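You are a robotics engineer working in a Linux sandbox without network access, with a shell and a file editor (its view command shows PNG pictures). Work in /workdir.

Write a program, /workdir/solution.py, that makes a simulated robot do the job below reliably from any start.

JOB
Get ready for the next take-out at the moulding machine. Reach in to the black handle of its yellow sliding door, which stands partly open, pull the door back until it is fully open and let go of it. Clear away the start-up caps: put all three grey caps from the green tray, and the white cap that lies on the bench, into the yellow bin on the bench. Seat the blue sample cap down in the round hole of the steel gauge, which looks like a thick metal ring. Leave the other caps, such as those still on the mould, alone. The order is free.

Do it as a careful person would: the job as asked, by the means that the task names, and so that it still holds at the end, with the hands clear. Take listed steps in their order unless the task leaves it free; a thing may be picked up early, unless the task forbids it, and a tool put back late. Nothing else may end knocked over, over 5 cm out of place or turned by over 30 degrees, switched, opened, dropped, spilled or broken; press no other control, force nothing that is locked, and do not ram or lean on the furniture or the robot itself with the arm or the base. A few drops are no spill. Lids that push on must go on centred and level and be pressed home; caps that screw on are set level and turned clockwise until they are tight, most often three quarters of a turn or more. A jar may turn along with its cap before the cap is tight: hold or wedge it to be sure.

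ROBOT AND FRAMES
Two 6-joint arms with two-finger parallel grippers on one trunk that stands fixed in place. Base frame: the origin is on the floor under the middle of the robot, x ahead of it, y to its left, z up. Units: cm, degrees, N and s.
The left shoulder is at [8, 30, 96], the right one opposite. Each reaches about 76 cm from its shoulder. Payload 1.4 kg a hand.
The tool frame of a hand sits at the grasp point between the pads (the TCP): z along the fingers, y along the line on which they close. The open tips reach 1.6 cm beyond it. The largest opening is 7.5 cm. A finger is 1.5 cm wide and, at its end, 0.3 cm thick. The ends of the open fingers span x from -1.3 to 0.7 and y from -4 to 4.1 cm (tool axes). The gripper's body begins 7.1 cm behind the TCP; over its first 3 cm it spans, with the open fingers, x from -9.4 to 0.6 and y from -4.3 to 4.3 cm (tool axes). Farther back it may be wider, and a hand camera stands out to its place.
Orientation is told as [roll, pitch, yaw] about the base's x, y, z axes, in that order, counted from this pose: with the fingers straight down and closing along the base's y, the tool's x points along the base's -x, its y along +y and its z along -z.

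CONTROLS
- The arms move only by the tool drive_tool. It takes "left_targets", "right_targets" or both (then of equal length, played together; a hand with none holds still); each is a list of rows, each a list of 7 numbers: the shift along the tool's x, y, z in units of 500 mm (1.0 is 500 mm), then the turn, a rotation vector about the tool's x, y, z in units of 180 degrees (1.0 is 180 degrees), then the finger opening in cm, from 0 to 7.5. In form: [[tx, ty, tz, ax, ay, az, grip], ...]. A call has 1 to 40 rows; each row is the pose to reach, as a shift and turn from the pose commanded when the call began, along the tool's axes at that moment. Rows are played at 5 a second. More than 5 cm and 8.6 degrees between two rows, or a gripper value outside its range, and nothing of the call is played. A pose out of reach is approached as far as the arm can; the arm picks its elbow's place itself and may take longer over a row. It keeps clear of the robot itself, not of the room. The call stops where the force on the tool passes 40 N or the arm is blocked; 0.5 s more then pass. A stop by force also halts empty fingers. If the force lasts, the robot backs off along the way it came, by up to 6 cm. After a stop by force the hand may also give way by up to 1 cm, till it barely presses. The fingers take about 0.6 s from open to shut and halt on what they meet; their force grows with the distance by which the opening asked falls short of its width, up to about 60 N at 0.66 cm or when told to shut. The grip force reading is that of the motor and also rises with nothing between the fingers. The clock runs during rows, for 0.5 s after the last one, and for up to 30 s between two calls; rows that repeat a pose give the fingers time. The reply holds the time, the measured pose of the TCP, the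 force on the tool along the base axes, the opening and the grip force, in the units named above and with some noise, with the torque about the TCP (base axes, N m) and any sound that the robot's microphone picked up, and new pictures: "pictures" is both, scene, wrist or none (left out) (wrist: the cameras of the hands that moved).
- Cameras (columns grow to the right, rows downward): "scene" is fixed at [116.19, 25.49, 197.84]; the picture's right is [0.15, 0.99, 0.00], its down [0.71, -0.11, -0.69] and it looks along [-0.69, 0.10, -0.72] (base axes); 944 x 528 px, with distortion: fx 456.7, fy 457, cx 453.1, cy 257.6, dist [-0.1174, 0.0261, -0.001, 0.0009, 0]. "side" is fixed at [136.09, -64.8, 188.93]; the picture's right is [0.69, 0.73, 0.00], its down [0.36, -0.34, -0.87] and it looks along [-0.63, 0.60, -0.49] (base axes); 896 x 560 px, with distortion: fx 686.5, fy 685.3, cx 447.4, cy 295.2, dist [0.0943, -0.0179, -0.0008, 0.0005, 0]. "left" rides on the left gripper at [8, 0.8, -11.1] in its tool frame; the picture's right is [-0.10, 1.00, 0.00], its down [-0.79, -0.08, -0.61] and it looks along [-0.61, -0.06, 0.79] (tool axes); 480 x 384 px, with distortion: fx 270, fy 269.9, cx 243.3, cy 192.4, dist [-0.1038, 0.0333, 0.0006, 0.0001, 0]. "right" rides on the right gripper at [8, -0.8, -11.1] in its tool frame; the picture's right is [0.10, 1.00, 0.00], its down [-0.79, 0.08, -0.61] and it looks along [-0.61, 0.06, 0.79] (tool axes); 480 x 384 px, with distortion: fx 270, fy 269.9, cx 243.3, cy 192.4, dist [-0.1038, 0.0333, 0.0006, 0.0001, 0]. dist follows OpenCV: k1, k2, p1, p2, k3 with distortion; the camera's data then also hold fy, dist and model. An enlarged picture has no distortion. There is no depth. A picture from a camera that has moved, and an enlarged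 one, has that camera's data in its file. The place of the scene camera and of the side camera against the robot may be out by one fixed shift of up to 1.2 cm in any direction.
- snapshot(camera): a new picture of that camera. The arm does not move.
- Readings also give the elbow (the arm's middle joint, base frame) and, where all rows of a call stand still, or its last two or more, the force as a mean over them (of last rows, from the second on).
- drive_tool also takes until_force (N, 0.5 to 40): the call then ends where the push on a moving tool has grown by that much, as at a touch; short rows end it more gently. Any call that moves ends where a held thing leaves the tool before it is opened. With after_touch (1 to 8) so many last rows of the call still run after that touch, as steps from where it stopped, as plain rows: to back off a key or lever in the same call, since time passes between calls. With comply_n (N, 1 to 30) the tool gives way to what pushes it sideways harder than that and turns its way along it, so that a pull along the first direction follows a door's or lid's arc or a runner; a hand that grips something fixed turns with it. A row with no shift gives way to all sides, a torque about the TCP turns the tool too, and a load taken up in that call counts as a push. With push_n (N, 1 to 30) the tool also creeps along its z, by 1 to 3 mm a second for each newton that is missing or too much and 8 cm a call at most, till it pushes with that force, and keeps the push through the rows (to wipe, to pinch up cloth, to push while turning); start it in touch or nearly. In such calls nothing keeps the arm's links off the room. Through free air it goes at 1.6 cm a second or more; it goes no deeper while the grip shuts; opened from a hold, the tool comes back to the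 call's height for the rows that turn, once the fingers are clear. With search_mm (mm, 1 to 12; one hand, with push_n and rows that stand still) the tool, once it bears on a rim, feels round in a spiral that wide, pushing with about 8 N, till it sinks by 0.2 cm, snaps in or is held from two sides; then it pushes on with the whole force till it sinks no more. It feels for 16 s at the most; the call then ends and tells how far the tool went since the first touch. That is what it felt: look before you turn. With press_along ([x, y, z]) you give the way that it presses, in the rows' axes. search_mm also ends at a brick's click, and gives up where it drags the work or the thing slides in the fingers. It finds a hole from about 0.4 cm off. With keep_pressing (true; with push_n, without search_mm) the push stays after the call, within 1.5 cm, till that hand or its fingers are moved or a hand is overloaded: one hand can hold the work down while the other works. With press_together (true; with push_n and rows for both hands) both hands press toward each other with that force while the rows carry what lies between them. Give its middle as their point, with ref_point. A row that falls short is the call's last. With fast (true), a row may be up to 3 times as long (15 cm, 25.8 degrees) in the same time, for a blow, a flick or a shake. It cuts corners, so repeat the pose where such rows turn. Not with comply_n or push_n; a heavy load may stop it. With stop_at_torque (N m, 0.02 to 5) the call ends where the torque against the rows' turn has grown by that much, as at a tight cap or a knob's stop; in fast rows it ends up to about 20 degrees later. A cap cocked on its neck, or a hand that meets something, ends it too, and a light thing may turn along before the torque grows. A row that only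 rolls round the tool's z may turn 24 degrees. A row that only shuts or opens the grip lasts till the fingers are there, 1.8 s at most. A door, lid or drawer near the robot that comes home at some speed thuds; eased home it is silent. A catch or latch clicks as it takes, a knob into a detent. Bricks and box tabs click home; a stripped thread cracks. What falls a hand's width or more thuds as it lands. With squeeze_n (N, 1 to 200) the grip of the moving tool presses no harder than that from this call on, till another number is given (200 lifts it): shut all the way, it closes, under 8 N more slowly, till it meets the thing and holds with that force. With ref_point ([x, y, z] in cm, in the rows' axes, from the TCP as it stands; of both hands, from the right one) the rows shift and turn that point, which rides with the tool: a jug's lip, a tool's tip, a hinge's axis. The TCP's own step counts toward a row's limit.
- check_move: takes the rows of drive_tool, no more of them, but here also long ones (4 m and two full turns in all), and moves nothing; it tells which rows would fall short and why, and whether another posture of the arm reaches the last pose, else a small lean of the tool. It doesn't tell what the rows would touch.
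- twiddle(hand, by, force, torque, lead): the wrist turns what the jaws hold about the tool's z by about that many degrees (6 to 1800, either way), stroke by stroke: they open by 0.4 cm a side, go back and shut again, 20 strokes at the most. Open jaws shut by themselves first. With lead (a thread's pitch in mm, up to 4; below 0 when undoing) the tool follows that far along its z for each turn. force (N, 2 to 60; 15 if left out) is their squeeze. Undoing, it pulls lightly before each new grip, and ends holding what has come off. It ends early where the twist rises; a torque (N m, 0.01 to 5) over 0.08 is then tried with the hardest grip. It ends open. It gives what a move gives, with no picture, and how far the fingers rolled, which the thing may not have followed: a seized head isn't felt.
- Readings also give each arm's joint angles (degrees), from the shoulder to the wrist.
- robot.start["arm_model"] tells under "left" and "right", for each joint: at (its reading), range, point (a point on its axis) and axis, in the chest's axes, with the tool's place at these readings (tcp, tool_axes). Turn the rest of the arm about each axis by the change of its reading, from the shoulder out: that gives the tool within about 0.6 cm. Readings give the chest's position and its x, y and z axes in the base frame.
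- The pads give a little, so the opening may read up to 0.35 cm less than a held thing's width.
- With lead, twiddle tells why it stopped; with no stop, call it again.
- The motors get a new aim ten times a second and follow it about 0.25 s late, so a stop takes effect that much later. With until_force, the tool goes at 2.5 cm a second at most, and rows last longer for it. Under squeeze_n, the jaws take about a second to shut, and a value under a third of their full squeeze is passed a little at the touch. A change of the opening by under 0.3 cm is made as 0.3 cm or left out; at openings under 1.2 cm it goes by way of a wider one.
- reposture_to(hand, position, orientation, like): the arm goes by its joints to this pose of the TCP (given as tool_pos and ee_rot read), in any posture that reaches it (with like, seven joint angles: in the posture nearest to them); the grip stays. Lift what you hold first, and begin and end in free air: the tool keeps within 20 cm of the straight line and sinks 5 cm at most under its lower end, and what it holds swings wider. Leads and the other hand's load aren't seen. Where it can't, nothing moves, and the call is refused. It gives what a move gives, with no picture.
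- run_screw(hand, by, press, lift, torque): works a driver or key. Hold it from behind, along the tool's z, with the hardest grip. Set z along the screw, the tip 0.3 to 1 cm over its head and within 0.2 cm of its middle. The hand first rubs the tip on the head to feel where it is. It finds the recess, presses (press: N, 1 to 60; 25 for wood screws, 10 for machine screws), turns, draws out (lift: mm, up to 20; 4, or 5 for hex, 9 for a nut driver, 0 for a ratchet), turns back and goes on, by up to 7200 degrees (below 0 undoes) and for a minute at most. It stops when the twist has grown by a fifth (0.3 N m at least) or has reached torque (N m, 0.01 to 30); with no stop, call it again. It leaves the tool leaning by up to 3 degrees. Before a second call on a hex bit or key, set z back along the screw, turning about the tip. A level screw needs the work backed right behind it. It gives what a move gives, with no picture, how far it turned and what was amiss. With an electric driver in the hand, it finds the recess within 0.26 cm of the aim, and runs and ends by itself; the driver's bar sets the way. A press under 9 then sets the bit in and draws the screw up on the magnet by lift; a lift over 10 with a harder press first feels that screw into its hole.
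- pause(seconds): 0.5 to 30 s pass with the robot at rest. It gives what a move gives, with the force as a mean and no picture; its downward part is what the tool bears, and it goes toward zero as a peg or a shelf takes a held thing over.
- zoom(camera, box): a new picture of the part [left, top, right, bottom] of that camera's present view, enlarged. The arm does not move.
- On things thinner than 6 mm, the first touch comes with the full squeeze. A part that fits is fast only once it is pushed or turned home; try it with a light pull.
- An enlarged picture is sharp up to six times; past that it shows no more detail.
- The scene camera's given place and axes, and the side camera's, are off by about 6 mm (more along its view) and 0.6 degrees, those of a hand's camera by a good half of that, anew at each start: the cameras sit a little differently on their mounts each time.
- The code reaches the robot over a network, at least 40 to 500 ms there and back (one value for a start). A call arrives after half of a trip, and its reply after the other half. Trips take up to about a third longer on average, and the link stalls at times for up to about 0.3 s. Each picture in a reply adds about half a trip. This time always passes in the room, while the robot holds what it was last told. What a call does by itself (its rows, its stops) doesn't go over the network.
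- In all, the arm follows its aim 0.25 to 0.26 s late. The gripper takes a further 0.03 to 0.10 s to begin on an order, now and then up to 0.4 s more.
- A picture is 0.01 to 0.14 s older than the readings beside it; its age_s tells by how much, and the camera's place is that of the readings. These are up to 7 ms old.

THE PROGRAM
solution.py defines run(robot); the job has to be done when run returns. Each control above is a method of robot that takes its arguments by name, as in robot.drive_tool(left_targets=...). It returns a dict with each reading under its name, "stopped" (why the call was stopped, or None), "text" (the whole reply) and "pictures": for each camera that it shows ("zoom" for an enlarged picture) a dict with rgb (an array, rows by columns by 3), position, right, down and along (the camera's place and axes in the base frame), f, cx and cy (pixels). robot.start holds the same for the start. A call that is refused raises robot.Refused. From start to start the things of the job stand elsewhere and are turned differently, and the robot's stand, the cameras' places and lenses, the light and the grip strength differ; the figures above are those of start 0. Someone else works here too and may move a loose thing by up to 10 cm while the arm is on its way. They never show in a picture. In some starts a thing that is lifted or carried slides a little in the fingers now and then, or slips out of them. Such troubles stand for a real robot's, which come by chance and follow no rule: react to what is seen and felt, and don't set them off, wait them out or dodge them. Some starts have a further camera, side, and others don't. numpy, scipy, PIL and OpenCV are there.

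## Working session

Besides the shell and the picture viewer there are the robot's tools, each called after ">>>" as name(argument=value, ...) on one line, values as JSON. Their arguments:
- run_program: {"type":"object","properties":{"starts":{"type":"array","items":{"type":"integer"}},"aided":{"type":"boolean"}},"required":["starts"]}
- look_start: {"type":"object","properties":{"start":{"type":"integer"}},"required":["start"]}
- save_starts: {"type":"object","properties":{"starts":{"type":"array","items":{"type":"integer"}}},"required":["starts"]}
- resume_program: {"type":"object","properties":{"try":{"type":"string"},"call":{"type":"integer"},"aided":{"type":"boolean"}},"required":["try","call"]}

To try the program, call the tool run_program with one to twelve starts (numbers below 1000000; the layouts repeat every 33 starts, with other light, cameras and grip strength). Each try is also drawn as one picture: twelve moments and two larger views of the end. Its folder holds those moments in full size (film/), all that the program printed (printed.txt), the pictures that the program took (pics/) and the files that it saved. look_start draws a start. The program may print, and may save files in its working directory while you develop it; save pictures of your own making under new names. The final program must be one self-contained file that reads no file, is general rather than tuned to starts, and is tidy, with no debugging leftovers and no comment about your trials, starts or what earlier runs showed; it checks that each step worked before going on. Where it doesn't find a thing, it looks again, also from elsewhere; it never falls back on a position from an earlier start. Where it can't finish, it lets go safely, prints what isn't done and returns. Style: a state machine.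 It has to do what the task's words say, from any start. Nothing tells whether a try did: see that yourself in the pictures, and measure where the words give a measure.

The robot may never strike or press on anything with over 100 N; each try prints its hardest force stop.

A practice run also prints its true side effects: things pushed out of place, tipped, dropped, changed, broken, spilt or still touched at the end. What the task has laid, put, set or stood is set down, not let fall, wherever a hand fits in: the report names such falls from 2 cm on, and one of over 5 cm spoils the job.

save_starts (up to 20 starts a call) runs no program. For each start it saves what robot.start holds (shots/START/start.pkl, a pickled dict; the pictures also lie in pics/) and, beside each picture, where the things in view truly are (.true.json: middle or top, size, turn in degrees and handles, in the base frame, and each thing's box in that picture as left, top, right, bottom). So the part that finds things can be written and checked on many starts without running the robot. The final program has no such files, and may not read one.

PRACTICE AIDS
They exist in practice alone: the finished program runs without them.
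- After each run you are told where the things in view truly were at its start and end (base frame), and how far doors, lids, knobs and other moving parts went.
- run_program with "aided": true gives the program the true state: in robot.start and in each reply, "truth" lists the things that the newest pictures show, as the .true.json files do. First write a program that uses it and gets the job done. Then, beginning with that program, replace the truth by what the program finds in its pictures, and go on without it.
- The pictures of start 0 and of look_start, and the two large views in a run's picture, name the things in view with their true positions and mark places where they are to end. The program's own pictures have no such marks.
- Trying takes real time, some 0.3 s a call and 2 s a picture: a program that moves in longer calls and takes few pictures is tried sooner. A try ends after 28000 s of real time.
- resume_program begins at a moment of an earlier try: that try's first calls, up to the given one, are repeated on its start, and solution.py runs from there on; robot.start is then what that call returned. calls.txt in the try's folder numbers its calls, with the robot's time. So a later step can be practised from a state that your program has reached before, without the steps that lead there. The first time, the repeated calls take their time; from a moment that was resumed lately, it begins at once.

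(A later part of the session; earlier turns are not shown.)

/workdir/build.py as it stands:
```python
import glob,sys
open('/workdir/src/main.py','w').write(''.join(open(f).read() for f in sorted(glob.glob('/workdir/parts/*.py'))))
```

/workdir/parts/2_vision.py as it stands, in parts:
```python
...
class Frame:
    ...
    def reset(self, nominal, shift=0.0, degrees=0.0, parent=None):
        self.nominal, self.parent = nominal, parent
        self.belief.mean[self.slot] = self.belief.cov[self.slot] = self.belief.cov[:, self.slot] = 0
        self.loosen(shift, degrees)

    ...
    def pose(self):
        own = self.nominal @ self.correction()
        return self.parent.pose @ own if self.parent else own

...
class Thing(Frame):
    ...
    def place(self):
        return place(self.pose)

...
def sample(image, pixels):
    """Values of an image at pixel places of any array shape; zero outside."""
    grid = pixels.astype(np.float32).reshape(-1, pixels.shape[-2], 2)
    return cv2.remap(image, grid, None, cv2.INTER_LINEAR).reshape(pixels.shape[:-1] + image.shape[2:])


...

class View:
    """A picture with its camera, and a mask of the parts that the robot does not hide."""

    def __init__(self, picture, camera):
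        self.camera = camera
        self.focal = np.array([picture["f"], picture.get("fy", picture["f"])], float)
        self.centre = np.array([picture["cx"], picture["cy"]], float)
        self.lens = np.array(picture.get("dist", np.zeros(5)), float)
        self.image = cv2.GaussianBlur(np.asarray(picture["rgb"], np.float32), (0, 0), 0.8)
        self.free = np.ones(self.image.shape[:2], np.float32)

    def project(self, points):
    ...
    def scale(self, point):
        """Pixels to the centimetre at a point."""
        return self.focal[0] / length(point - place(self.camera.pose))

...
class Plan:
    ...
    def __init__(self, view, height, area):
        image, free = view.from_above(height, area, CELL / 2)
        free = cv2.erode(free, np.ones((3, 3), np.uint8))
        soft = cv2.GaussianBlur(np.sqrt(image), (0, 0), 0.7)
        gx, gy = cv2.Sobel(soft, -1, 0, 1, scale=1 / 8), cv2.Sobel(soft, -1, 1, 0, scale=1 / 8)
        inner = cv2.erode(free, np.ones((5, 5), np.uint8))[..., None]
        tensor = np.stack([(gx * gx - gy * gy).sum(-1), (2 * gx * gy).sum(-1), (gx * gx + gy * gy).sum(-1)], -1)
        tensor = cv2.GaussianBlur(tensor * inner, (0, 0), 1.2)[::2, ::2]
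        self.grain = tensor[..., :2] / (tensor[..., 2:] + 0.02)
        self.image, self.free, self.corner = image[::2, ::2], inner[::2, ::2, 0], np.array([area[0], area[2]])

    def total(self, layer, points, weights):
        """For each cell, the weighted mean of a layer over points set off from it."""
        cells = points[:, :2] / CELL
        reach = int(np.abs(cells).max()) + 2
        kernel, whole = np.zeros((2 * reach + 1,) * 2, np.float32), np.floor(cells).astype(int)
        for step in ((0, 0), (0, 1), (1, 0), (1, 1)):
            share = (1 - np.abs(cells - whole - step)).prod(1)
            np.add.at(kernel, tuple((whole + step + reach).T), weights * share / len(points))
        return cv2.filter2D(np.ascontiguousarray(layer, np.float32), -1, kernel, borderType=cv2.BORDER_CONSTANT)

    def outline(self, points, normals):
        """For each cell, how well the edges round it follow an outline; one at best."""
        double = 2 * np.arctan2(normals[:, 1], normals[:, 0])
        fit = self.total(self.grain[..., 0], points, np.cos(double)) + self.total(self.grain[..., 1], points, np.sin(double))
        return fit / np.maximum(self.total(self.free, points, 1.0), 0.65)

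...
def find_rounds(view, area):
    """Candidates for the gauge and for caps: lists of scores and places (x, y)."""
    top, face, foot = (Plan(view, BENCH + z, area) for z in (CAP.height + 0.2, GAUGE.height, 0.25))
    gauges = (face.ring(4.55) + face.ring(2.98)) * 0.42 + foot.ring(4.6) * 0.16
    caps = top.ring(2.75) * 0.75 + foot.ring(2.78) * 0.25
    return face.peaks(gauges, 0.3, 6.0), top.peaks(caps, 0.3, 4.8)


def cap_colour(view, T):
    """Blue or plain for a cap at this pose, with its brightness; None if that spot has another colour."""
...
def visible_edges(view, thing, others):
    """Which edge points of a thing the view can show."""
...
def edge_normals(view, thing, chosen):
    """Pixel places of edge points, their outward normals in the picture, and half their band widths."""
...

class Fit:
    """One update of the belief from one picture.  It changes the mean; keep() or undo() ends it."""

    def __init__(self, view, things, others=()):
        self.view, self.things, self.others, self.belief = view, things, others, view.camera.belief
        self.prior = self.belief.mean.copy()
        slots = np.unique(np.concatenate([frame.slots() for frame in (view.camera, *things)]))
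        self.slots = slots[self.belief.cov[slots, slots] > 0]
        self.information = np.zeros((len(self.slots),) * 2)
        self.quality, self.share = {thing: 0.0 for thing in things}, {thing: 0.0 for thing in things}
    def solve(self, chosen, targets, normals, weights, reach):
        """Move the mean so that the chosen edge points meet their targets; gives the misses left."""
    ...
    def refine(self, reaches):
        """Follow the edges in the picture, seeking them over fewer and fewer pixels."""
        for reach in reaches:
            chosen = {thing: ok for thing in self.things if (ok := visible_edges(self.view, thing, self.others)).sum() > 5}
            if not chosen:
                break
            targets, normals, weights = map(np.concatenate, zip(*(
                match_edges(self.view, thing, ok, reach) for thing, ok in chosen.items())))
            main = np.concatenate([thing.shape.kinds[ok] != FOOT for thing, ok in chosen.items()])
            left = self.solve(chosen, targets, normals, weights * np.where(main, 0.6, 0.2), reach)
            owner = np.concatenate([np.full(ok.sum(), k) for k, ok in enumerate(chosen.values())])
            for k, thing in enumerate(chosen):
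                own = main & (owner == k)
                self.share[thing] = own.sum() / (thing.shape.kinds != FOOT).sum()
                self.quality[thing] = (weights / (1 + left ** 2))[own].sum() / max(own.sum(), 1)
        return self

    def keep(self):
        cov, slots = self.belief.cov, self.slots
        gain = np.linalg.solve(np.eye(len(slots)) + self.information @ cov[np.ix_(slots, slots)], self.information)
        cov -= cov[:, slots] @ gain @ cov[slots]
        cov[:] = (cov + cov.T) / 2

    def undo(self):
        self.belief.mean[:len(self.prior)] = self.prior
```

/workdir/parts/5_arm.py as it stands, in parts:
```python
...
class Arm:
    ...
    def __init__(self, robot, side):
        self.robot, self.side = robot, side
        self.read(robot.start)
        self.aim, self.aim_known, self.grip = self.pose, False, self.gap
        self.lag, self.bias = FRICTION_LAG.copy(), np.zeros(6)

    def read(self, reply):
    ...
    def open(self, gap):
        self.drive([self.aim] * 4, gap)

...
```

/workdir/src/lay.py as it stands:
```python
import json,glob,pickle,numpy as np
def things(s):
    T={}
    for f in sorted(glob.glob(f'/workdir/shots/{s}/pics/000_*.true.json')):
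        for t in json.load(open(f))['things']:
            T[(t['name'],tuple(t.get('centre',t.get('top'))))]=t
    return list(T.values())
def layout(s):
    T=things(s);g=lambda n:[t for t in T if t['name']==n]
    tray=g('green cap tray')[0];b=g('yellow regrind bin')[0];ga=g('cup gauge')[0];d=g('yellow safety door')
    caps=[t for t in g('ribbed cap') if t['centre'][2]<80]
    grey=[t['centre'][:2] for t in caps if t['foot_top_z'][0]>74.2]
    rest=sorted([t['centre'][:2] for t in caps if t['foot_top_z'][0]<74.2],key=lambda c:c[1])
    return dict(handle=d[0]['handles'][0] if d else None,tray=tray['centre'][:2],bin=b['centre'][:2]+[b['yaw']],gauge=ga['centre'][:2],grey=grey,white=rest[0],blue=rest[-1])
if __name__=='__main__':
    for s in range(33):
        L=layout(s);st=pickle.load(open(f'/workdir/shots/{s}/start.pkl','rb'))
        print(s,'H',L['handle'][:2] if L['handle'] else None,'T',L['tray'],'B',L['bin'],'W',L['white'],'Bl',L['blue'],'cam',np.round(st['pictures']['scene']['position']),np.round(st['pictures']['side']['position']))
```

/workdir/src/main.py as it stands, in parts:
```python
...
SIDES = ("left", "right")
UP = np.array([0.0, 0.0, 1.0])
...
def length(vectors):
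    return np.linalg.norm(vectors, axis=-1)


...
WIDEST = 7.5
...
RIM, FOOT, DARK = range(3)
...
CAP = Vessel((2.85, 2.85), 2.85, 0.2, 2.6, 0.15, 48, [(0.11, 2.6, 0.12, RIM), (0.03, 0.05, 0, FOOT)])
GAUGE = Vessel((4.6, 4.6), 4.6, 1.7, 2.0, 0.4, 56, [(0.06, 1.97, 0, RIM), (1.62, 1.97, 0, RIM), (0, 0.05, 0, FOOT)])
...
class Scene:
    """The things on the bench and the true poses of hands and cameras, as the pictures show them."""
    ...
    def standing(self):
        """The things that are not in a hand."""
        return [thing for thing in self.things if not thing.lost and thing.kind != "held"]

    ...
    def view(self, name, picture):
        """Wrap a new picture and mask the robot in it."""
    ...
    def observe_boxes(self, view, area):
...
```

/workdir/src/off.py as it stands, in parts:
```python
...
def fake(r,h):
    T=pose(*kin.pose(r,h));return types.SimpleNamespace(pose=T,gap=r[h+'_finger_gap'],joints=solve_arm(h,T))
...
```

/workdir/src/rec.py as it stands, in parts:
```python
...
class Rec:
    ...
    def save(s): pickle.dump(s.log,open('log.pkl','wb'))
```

```bash
cd /workdir/parts; python3 - <<'E'
s=open('5_arm.py').read()
s=s.replace("self.pose, False, self.gap\n","self.pose, False, float(np.clip(self.gap, 0, WIDEST))\n")
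open('5_arm.py','w').write(s)
s=open('2_vision.py').read()
s=s.replace('''class View:
    """A picture with its camera''','''def grain(image, blur, weak):
    """The direction of the edges at each pixel, as a vector at twice its angle; short where they are weak."""
    soft = np.sqrt(image)
    gx, gy = cv2.Sobel(soft, -1, 1, 0, scale=1 / 8), cv2.Sobel(soft, -1, 0, 1, scale=1 / 8)
    tensor = np.stack([(gx * gx - gy * gy).sum(-1), (2 * gx * gy).sum(-1), (gx * gx + gy * gy).sum(-1)], -1)
    tensor = cv2.GaussianBlur(tensor, (0, 0), blur)
    return tensor[..., :2] / (tensor[..., 2:] + weak)


class View:
    """A picture with its camera''')
s=s.replace('''        self.free = np.ones(self.image.shape[:2], np.float32)
''','''        self.grain = grain(self.image, 1.0, 0.01)
        self.free = np.ones(self.image.shape[:2], np.float32)
''')
a=s.index("        free = cv2.erode(free, np.ones((3, 3), np.uint8))");b=s.index("    def total(")
s=s[:a]+'''        self.image, self.free = image[::2, ::2], cv2.erode(free, np.ones((7, 7), np.uint8))[::2, ::2]
        self.grain = grain(cv2.GaussianBlur(image, (0, 0), 0.7), 1.2, 0.02)[::2, ::2] * self.free[..., None]
        self.corner = np.array([area[0], area[2]])

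'''+s[b:]
s=s.replace("double = 2 * np.arctan2(normals[:, 1], normals[:, 0])\n        fit","double = 2 * np.arctan2(normals[:, 0], normals[:, 1])\n        fit")
s=s.replace('''class Fit:
''','''def agreement(view, thing, chosen):
    """For each edge point, how well the picture's edges run along it there: one at best, zero by chance."""
    pixels, normals, half = edge_normals(view, thing, chosen)
    double = np.c_[normals[:, 0] ** 2 - normals[:, 1] ** 2, 2 * normals[:, 0] * normals[:, 1]]
    return sum((sample(view.grain, pixels + side * half[:, None] * normals) * double).sum(1) for side in (-1, 1)) / 2


class Fit:
''')
a=s.index("            left = self.solve(chosen, targets, normals, weights * np.where(main");b=s.index("    def keep(")
s=s[:a]+'''            self.solve(chosen, targets, normals, weights * np.where(main, 0.6, 0.2), reach)
        for thing, ok in chosen.items():
            main = ok & (thing.shape.kinds != FOOT)
            self.share[thing] = main.sum() / (thing.shape.kinds != FOOT).sum()
            self.quality[thing] = agreement(self.view, thing, main).mean() if main.any() else 0.0
        return self

'''+s[b:]
open('2_vision.py','w').write(s)
E
cd /workdir; python3 build.py; cat >> src/off.py <<'E'
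def replay(run):
    """yields (camera, picture, arms) for each picture of a recorded run"""
    log=pickle.load(open(f'/workdir/runs/{run}/log.pkl','rb'));st=log[0][2];arms={h:fake(st,h) for h in SIDES}
    yield st,arms
    for cam,p in st['pictures'].items(): yield cam,p
    for name,kw,r in log[1:]:
        if 'left_tool_pos' in r: arms.update({h:fake(r,h) for h in SIDES})
        for cam,p in r.get('pictures',{}).items(): yield (kw['camera'] if cam=='zoom' else cam),p
E
cat > t.py <<'E'
import sys; sys.path.insert(0,'src')
from off import *
rows=[]
for s in (1,3,9,14,22,29,31):
    it=replay(f'012_start{s}');st,arms=next(it);L=layout(s);sc=Scene(st,arms)
    for n,(cam,pic) in enumerate(it):
        v=sc.view(cam,pic)
        if v.camera.pose[2,2]>-0.4 or n<2 or n==3 and cam=='side': continue
        area=np.array([18,88,-40,L['handle'][1]+3]);sc.observe_boxes(v,area)
        G,C=find_rounds(v,area)
        for shape,cands,true in((GAUGE,G[:3],[L['gauge']]),(CAP,C,L['grey']+[L['white'],L['blue']])):
            for score,xy in cands:
                T=pose((*xy,74.2));sight=place(v.camera.pose)-place(T)-2.3*UP
                if sight[2]<.27*length(sight): continue
                sc.trial.shape=shape;sc.trial.reset(T,(1,1,.15));reach=float(np.clip(.35*v.scale(place(T)),3,12))
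                f=Fit(v,[sc.trial],sc.standing()).refine(np.geomspace(reach,2,4));ok=visible_edges(v,sc.trial,sc.standing())&(shape.kinds==FOOT)
                foot=agreement(v,sc.trial,ok).mean() if ok.sum()>4 else np.nan
                col=cap_colour(v,sc.trial.pose);f.undo()
                d=length(np.array(true)-xy).min()
                if f.share[sc.trial]>.5 and (shape is GAUGE or (col[0] and length(xy-L['gauge'])>3.5)):
                    rows.append((s,n,shape is CAP,d<3.5,score,f.quality[sc.trial],foot,f.share[sc.trial],*xy,v.scale(place(T)),col[0]=='blue'))
R=np.array(rows);np.save('rows.npy',R)
import matplotlib;matplotlib.use('Agg');import matplotlib.pyplot as plt
fig,ax=plt.subplots(2,2,figsize=(12,9))
for i in(0,1):
  for j,c in enumerate((4,6)):
    for t,k in((1,'g'),(0,'r')):
        m=(R[:,2]==i)&(R[:,3]==t);ax[i,j].scatter(R[m,c],R[m,5],c=np.where(R[m,11]>0,'b' if t else 'm',k),s=10);ax[i,j].grid()
plt.tight_layout();plt.savefig('v/a.png',dpi=85)
E
time python3 t.py
```

```text
Traceback (most recent call last):
  File "/workdir/t.py", line 23, in <module>
    import matplotlib;matplotlib.use('Agg');import matplotlib.pyplot as plt
    ^^^^^^^^^^^^^^^^^
ModuleNotFoundError: No module named 'matplotlib'

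real	2m23.539s
user	2m14.859s
sys	0m4.629s
```

View /workdir/v/a.png

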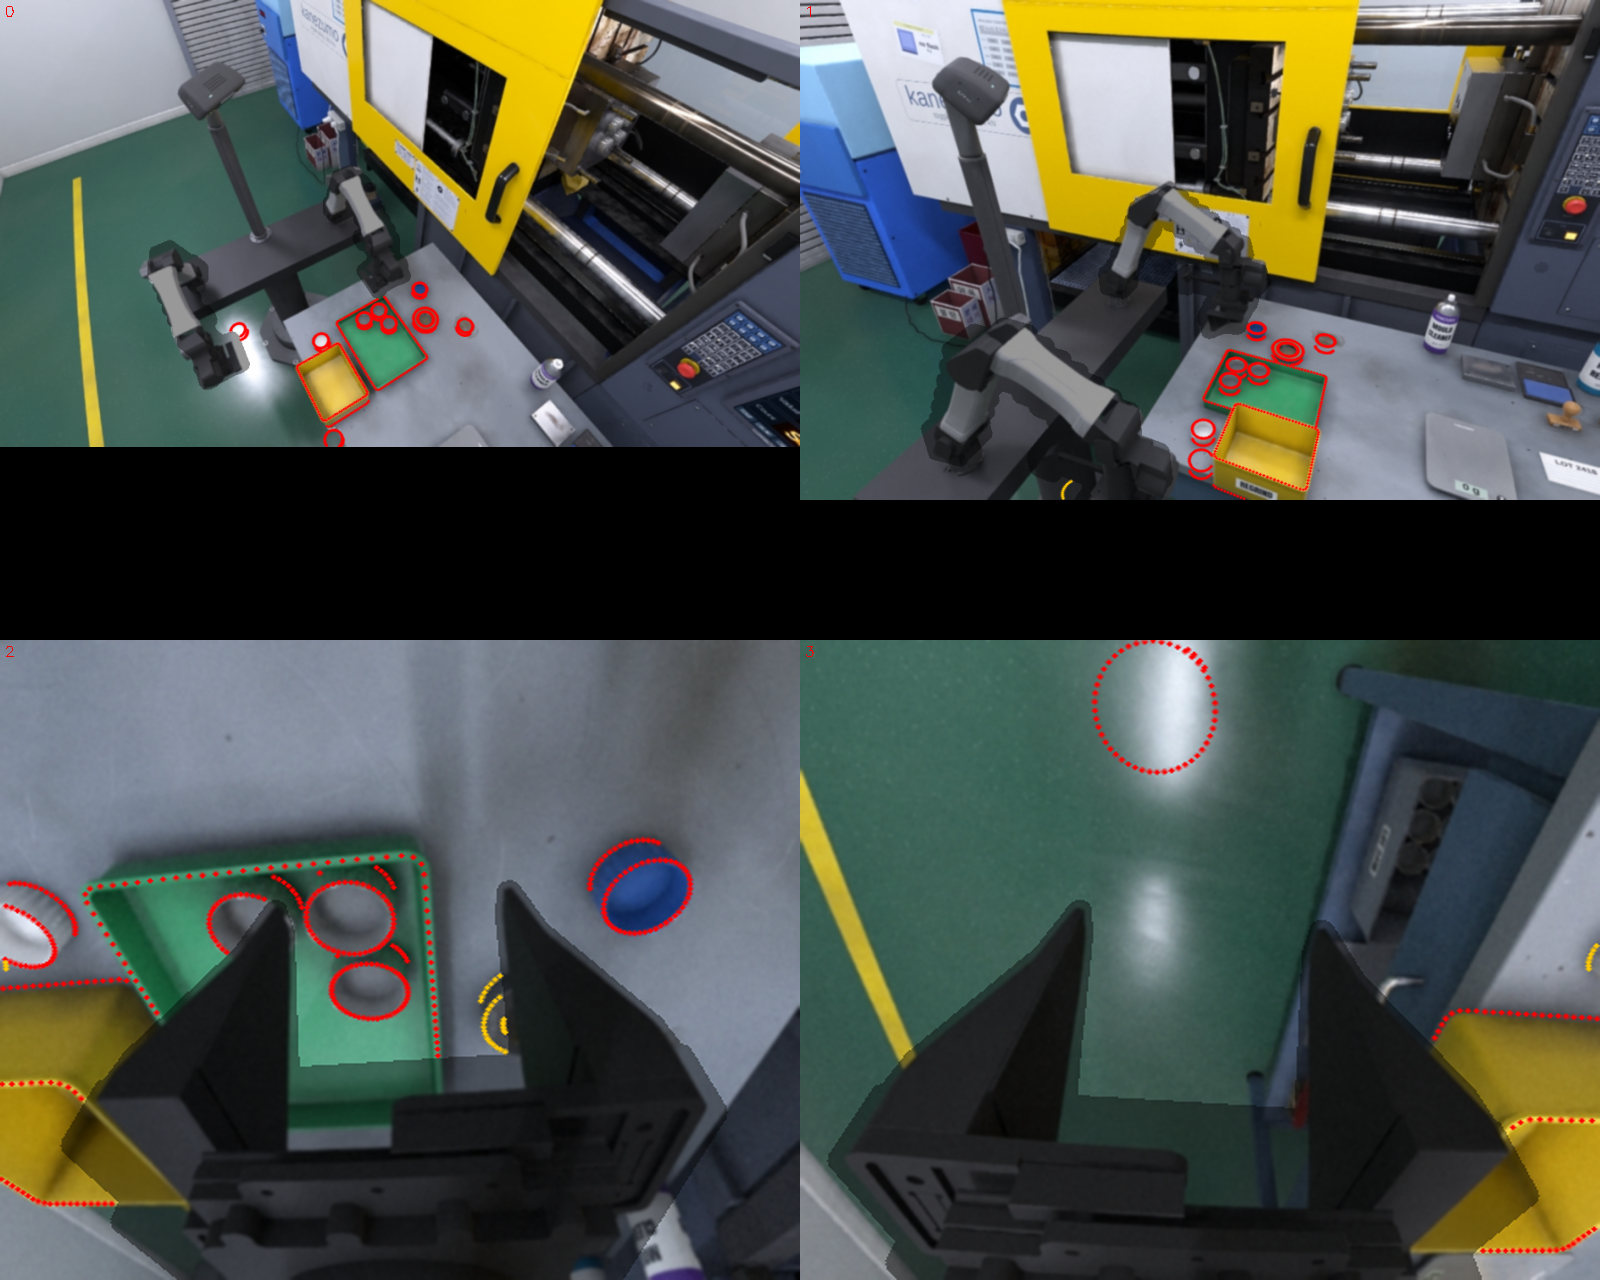

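```bash
cd /workdir && wc -l parts/* src/* && cat parts/1_geometry.py
```

```text
    245 parts/1_geometry.py
    372 parts/2_vision.py
    224 parts/4_scene.py
     99 parts/5_arm.py
    138 parts/6_plan.py
      0 src/__pycache__
     62 src/dev.py
     46 src/kin.py
     18 src/lay.py
   1078 src/main.py
     36 src/off.py
     10 src/rec.py
    141 src/vis.py
   2469 totalwc: src/__pycache__: Is a directory
```

```bash
cd /workdir && cat parts/2_vision.py
```

```text
# ----------------------------------------------------------------------------- the filter

class Belief:
    """Small corrections to all frames, with their joint covariance."""

    def __init__(self):
        self.mean, self.cov = np.zeros(0), np.zeros((0, 0))

    def grow(self):
        self.mean, self.cov = np.pad(self.mean, (0, 6)), np.pad(self.cov, (0, 6))
        return np.arange(len(self.mean) - 6, len(self.mean))


class Frame:
    """A pose in its parent's frame: a nominal one, and a shift and turn that the filter estimates."""

    def __init__(self, belief, nominal, shift=0.0, degrees=0.0, parent=None):
        self.belief, self.slot = belief, belief.grow()
        self.reset(nominal, shift, degrees, parent)

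    def reset(self, nominal, shift=0.0, degrees=0.0, parent=None):
        self.nominal, self.parent = nominal, parent
        self.belief.mean[self.slot] = self.belief.cov[self.slot] = self.belief.cov[:, self.slot] = 0
        self.loosen(shift, degrees)

    def loosen(self, shift=0.0, degrees=0.0):
        self.belief.cov[self.slot, self.slot] += np.r_[shift * np.ones(3), np.radians(degrees) * np.ones(3)] ** 2

    def correction(self):
        values = self.belief.mean[self.slot]
        return pose(values[:3], cv2.Rodrigues(values[3:])[0])

    @property
    def pose(self):
        own = self.nominal @ self.correction()
        return self.parent.pose @ own if self.parent else own

    def slots(self):
        return np.r_[self.slot, self.parent.slots()] if self.parent else self.slot


class Thing(Frame):
    """Something with a shape; its frame lies in the middle of its underside."""

    def __init__(self, belief, kind, shape, *args, **kwargs):
        super().__init__(belief, *args, **kwargs)
        self.kind, self.shape = kind, shape
        self.lost = False       # a camera should have seen it at its place, and did not
        self.seen = False       # the newest picture showed it

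    @property
    def place(self):
        return place(self.pose)

    def holds(self, point, margin=0.0):
        """Whether a point lies within the outer wall, seen from above."""
        return self.shape.beyond(carry(inverse(self.pose), np.atleast_2d(point)))[0] < margin


# ----------------------------------------------------------------------------- pictures

def camera_pose(picture):
    return pose(picture["position"], Rotation.from_matrix(
        np.c_[picture["right"], picture["down"], picture["along"]]).as_matrix())


def sample(image, pixels):
    """Values of an image at pixel places of any array shape; zero outside."""
    grid = pixels.astype(np.float32).reshape(-1, pixels.shape[-2], 2)
    return cv2.remap(image, grid, None, cv2.INTER_LINEAR).reshape(pixels.shape[:-1] + image.shape[2:])


def ramp(value, low, high):
    return np.clip((value - low) / (high - low), 0, 1)


def tint(rgb, colour):
    """How clearly pixels have a colour, from 0 to 1."""
    red, green, blue = np.moveaxis(np.log(rgb + 8), -1, 0)
    if colour == "yellow":
        return ramp(green - blue, 0.3, 0.6) * ramp(red - green, -0.2, -0.05)
    if colour == "green":
        return ramp(green - red, 0.2, 0.45) * ramp(green - blue, 0.0, 0.15)
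    return ramp(blue - red, 0.4, 0.7) * ramp(blue - green, 0.15, 0.35)


def grain(image, blur, weak):
    """The direction of the edges at each pixel, as a vector at twice its angle; short where they are weak."""
    soft = np.sqrt(image)
    gx, gy = cv2.Sobel(soft, -1, 1, 0, scale=1 / 8), cv2.Sobel(soft, -1, 0, 1, scale=1 / 8)
    tensor = np.stack([(gx * gx - gy * gy).sum(-1), (2 * gx * gy).sum(-1), (gx * gx + gy * gy).sum(-1)], -1)
    tensor = cv2.GaussianBlur(tensor, (0, 0), blur)
    return tensor[..., :2] / (tensor[..., 2:] + weak)


class View:
    """A picture with its camera, and a mask of the parts that the robot does not hide."""

    def __init__(self, picture, camera):
        self.camera = camera
        self.focal = np.array([picture["f"], picture.get("fy", picture["f"])], float)
        self.centre = np.array([picture["cx"], picture["cy"]], float)
        self.lens = np.array(picture.get("dist", np.zeros(5)), float)
        self.image = cv2.GaussianBlur(np.asarray(picture["rgb"], np.float32), (0, 0), 0.8)
        self.grain = grain(self.image, 1.0, 0.01)
        self.free = np.ones(self.image.shape[:2], np.float32)

    def project(self, points):
        """Pixel places of points in the base frame; far outside for points behind the camera."""
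        local = carry(inverse(self.camera.pose), points)
        depth = np.maximum(local[..., 2], 0.05)
        x, y = local[..., 0] / depth, local[..., 1] / depth
        k1, k2, p1, p2, _ = self.lens
        r2 = np.minimum(x * x + y * y, 2.5)
        gain = 1 + r2 * (k1 + r2 * k2)
        bent = np.stack([x * gain + p1 * 2 * np.clip(x * y, -2, 2) + p2 * (r2 + 2 * np.minimum(x * x, 2.5)),
                         y * gain + p2 * 2 * np.clip(x * y, -2, 2) + p1 * (r2 + 2 * np.minimum(y * y, 2.5))], -1)
        return np.clip(bent * self.focal + self.centre, -9000, 9000)

    def scale(self, point):
        """Pixels to the centimetre at a point."""
        return self.focal[0] / length(point - place(self.camera.pose))

    def shows(self, points):
        return sample(self.free, self.project(points)) > 0.99

    def hide(self, corners, margin):
        """Mask a convex piece, widened by a margin in cm."""
        if (carry(inverse(self.camera.pose), corners)[:, 2] > 0.5).all():
            hull = cv2.convexHull(np.round(self.project(corners)).astype(np.int32))
            cv2.fillConvexPoly(self.free, hull, 0)
            cv2.polylines(self.free, [hull], True, 0, int(2 * margin * self.scale(corners.mean(0))) + 1)

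    def from_above(self, height, area, cell):
        """The picture and its mask, laid out on a level plane: rows along x, columns along y."""
        x, y = np.meshgrid(np.arange(area[0], area[1], cell), np.arange(area[2], area[3], cell), indexing="ij")
        pixels = self.project(np.stack([x, y, np.full_like(x, height)], -1))
        return sample(self.image, pixels), (sample(self.free, pixels) > 0.99).astype(np.float32)


# ----------------------------------------------------------------------------- finding things

CELL = 0.25


class Plan:
    """The directions of a picture's edges and its colours, as if all lay on one level plane."""

    def __init__(self, view, height, area):
        image, free = view.from_above(height, area, CELL / 2)
        self.image, self.free = image[::2, ::2], cv2.erode(free, np.ones((7, 7), np.uint8))[::2, ::2]
        self.grain = grain(cv2.GaussianBlur(image, (0, 0), 0.7), 1.2, 0.02)[::2, ::2] * self.free[..., None]
        self.corner = np.array([area[0], area[2]])

    def total(self, layer, points, weights):
        """For each cell, the weighted mean of a layer over points set off from it."""
        cells = points[:, :2] / CELL
        reach = int(np.abs(cells).max()) + 2
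        kernel, whole = np.zeros((2 * reach + 1,) * 2, np.float32), np.floor(cells).astype(int)
        for step in ((0, 0), (0, 1), (1, 0), (1, 1)):
            share = (1 - np.abs(cells - whole - step)).prod(1)
            np.add.at(kernel, tuple((whole + step + reach).T), weights * share / len(points))
        return cv2.filter2D(np.ascontiguousarray(layer, np.float32), -1, kernel, borderType=cv2.BORDER_CONSTANT)

    def outline(self, points, normals):
        """For each cell, how well the edges round it follow an outline; one at best."""
        double = 2 * np.arctan2(normals[:, 0], normals[:, 1])
        fit = self.total(self.grain[..., 0], points, np.cos(double)) + self.total(self.grain[..., 1], points, np.sin(double))
        return fit / np.maximum(self.total(self.free, points, 1.0), 0.65)

    def ring(self, radius):
        normals = spin(2, np.arange(0, 360, 3.0))[..., 0]
        return self.outline(radius * normals, normals)

    def peaks(self, score, least, spacing):
        """Scores and places (x, y) of the best cells, best first."""
        score, found = score.copy(), []
        while score.max() > least and len(found) < 10:
            i, j = np.unravel_index(score.argmax(), score.shape)
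            found.append((score[i, j], self.corner + CELL * np.array([i, j])))
            cv2.circle(score, (int(j), int(i)), int(spacing / CELL), -1, -1)
        return found


def find_box(view, shape, colour, area):
    """The score and pose of the tray or the bin, by the colour and edges of its rim; None if not seen."""
    image, free = view.from_above(BENCH + shape.height, area, 1.0)
    patch = cv2.blur(tint(image, colour) * free * ramp(image.max(-1), 30, 70), (15, 15))
    if patch.max() < 0.25:
        return None
    best = (0.0, None)
    for _ in range(2):
        i, j = np.unravel_index(patch.argmax(), patch.shape)
        cv2.circle(patch, (int(j), int(i)), 25, 0, -1)
        x, y = area[0] + i, area[2] + j
        plan = Plan(view, BENCH + shape.height, (x - 32, x + 32, y - 32, y + 32))
        coloured, rim = tint(plan.image, colour) * plan.free, shape.plan - shape.wall / 2 * shape.outward
        for heading in np.arange(0, 180, 3.0):
            R = spin(2, heading)
            seen = np.maximum(plan.total(plan.free, rim @ R.T, 1.0), 0.5)
            score = plan.outline(rim @ R.T, shape.outward @ R.T) * (plan.total(coloured, rim @ R.T, 1.0) / seen) ** 2
            if score.max() > best[0]:
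                best = (score.max(), pose((*plan.peaks(score, 0, 99)[0][1], BENCH), R))
        if best[0] > 0.55 or patch.max() < 0.25:
            break
    return best if best[0] > 0.3 else None


def find_rounds(view, area):
    """Candidates for the gauge and for caps: lists of scores and places (x, y)."""
    top, face, foot = (Plan(view, BENCH + z, area) for z in (CAP.height + 0.2, GAUGE.height, 0.25))
    gauges = (face.ring(4.55) + face.ring(2.98)) * 0.42 + foot.ring(4.6) * 0.16
    caps = top.ring(2.75) * 0.75 + foot.ring(2.78) * 0.25
    return face.peaks(gauges, 0.3, 6.0), top.peaks(caps, 0.3, 4.8)


def cap_colour(view, T):
    """Blue or plain for a cap at this pose, with its brightness; None if that spot has another colour."""
    points = carry(T, np.vstack([CAP.plan[::2] * share for share in (0.25, 0.55, 0.8)]) + CAP.height * UP)
    rgb = sample(view.image, view.project(points))[view.shows(points)]
    if len(rgb) < 15 or tint(rgb, "green").mean() > 0.6 or tint(rgb, "yellow").mean() > 0.6:
        return None, 0.0
    return "blue" if tint(rgb, "blue").mean() > 0.4 else "plain", float(np.median(rgb.max(1)))


# ----------------------------------------------------------------------------- fitting edges

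def visible_edges(view, thing, others):
    """Which edge points of a thing the view can show."""
    shape, eye = thing.shape, place(view.camera.pose)
    sight = carry(inverse(thing.pose), eye[None]) - shape.points
    facing = (sight * shape.normals).sum(1) / length(sight[:, :2])
    points = carry(thing.pose, shape.points)
    ok = ((shape.kinds != FOOT) | (facing > 0.25)) & view.shows(points)
    for other in others:
        if other is not thing and ok.any():
            start, end = carry(inverse(other.pose), points), carry(inverse(other.pose), eye[None])
            rise = np.maximum(end[:, 2] - start[:, 2], 0.1)
            under, over = (np.clip((z - start[:, 2]) / rise, 0, 1) for z in (0, other.shape.height))
            beyond = other.shape.beyond(start + np.linspace(under, over, 8)[..., None] * (end - start))
            ok &= ~((beyond.min(0) < 0.2) & (beyond.max(0) > -other.shape.wall - 0.2) & (over > 0.004))
            if under.max() > 0:
                ok &= ~((beyond[0] < 0) & (under > 0))
    return ok


def edge_normals(view, thing, chosen):
    """Pixel places of edge points, their outward normals in the picture, and half their band widths."""
    shape, T = thing.shape, thing.pose
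    points = shape.points[chosen]
    pixels = view.project(carry(T, points))
    along = view.project(carry(T, points + 0.05 * shape.tangents[chosen])) - pixels
    outward = view.project(carry(T, points + 0.05 * shape.normals[chosen])) - pixels
    normals = along[:, ::-1] * (1, -1) / (length(along)[:, None] + 1e-9)
    across = (outward * normals).sum(1)
    widths = shape.widths[chosen]
    return pixels, normals * np.where(across < 0, -1, 1)[:, None], np.where(
        widths > 0, np.maximum(np.abs(across) * widths * 10, 0.9), 0)


def match_edges(view, thing, chosen, reach):
    """Seek each edge point along its normal: the places found, the normals, and weights from 0 to 1."""
    pixels, normals, half = edge_normals(view, thing, chosen)
    offsets = np.linspace(-reach, reach, 25)
    sideways = normals[:, ::-1] * (1, -1)

    def colours(at):
        spots = pixels[:, None] + at[..., None] * normals[:, None]
        return sum(sample(view.image, spots + k * sideways[:, None]) for k in (-1.5, 0, 1.5)) / 3

    def contrast(at):
        outer, inner = colours(at + 0.7), colours(at - 0.7)
        if thing.shape.kinds[0] == DARK:
            return 60 * np.maximum(np.log((outer.max(-1) + 10) / (inner.max(-1) + 10)), 0) * ramp(inner.max(-1), 150, 90)
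        return length(outer - inner)

    strength = ((np.sqrt(contrast(offsets - half[:, None]) + 2) + np.sqrt(contrast(offsets + half[:, None]) + 2)) / 2) ** 2 - 2
    strength *= sample(view.free, pixels[:, None] + offsets[:, None] * normals[:, None]) > 0.99
    best = np.argmax(strength * np.exp(-(offsets / reach) ** 2), 1)
    inner = np.clip(best, 1, len(offsets) - 2)
    before, peak, after = (strength[np.arange(len(best)), inner + k] for k in (-1, 0, 1))
    fraction = np.clip((before - after) / (2 * np.minimum(before + after - 2 * peak, -1e-3)), -1, 1)
    found = offsets[inner] + fraction * (offsets[1] - offsets[0])
    return pixels + found[:, None] * normals, normals, np.maximum(peak, 0) / (peak + 8) * (best == inner)


def agreement(view, thing, chosen):
    """For each edge point, how well the picture's edges run along it there: one at best, zero by chance."""
    pixels, normals, half = edge_normals(view, thing, chosen)
    double = np.c_[normals[:, 0] ** 2 - normals[:, 1] ** 2, 2 * normals[:, 0] * normals[:, 1]]
    return sum((sample(view.grain, pixels + side * half[:, None] * normals) * double).sum(1) for side in (-1, 1)) / 2


class Fit:
    """One update of the belief from one picture.  It changes the mean; keep() or undo() ends it."""

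    def __init__(self, view, things, others=()):
        self.view, self.things, self.others, self.belief = view, things, others, view.camera.belief
        self.prior = self.belief.mean.copy()
        slots = np.unique(np.concatenate([frame.slots() for frame in (view.camera, *things)]))
        self.slots = slots[self.belief.cov[slots, slots] > 0]
        self.information = np.zeros((len(self.slots),) * 2)
        self.quality, self.share = {thing: 0.0 for thing in things}, {thing: 0.0 for thing in things}

    def solve(self, chosen, targets, normals, weights, reach):
        """Move the mean so that the chosen edge points meet their targets; gives the misses left."""
        mean, slots = self.belief.mean, self.slots

        def misses():
            points = np.vstack([carry(thing.pose, thing.shape.points[ok]) for thing, ok in chosen.items()])
            return ((self.view.project(points) - targets) * normals).sum(1)

        miss, slope = misses(), np.zeros((len(targets), len(slots)))
        for column, slot in enumerate(slots):
            mean[slot] += 1e-4
            slope[:, column] = (misses() - miss) / 1e-4
            mean[slot] -= 1e-4
        at_prior, left = miss - slope @ (mean - self.prior)[slots], miss
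        for share in (1.0, 0.6, 0.35, 0.25):
            trust = weights / (1 + (left / max(share * reach, 0.6)) ** 2) ** 2
            self.information = slope.T @ (trust[:, None] * slope)
            self.pull = -np.linalg.solve(np.eye(len(slots)) + self.information @ self.belief.cov[np.ix_(slots, slots)],
                                         slope.T @ (trust * at_prior))
            change = self.belief.cov[:, slots] @ self.pull
            left = at_prior + slope @ change[slots]
        mean[:] = self.prior + change
        return left

    def surprise(self):
        """How unlikely the change was beforehand, as a squared number of standard deviations."""
        return float(self.pull @ (self.belief.mean - self.prior)[self.slots])

    def seed(self, sightings):
        """Start from rough poses at which things were found in this picture."""
        chosen, targets, normals = {}, [], []
        for thing, T in sightings.items():
            points = carry(T, thing.shape.points)
            chosen[thing] = (thing.shape.kinds == RIM) & self.view.shows(points)
            targets.append(self.view.project(points[chosen[thing]]))
            along = self.view.project(points + 0.05 * thing.shape.tangents @ axes(T).T)[chosen[thing]] - targets[-1]
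            normals.append(along[:, ::-1] * (1, -1) / (length(along)[:, None] + 1e-9))
        weights = np.concatenate([np.full(ok.sum(), (0.8 / self.view.scale(thing.place)) ** 2) for thing, ok in chosen.items()])
        for _ in range(3):
            self.solve(chosen, np.vstack(targets), np.vstack(normals), weights, 999)
        return self

    def refine(self, reaches):
        """Follow the edges in the picture, seeking them over fewer and fewer pixels."""
        for reach in reaches:
            chosen = {thing: ok for thing in self.things if (ok := visible_edges(self.view, thing, self.others)).sum() > 5}
            if not chosen:
                break
            targets, normals, weights = map(np.concatenate, zip(*(
                match_edges(self.view, thing, ok, reach) for thing, ok in chosen.items())))
            main = np.concatenate([thing.shape.kinds[ok] != FOOT for thing, ok in chosen.items()])
            self.solve(chosen, targets, normals, weights * np.where(main, 0.6, 0.2), reach)
        for thing, ok in chosen.items():
            main = ok & (thing.shape.kinds != FOOT)
            self.share[thing] = main.sum() / (thing.shape.kinds != FOOT).sum()
            self.quality[thing] = agreement(self.view, thing, main).mean() if main.any() else 0.0
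        return self

    def keep(self):
        cov, slots = self.belief.cov, self.slots
        gain = np.linalg.solve(np.eye(len(slots)) + self.information @ cov[np.ix_(slots, slots)], self.information)
        cov -= cov[:, slots] @ gain @ cov[slots]
        cov[:] = (cov + cov.T) / 2

    def undo(self):
        self.belief.mean[:len(self.prior)] = self.prior
```

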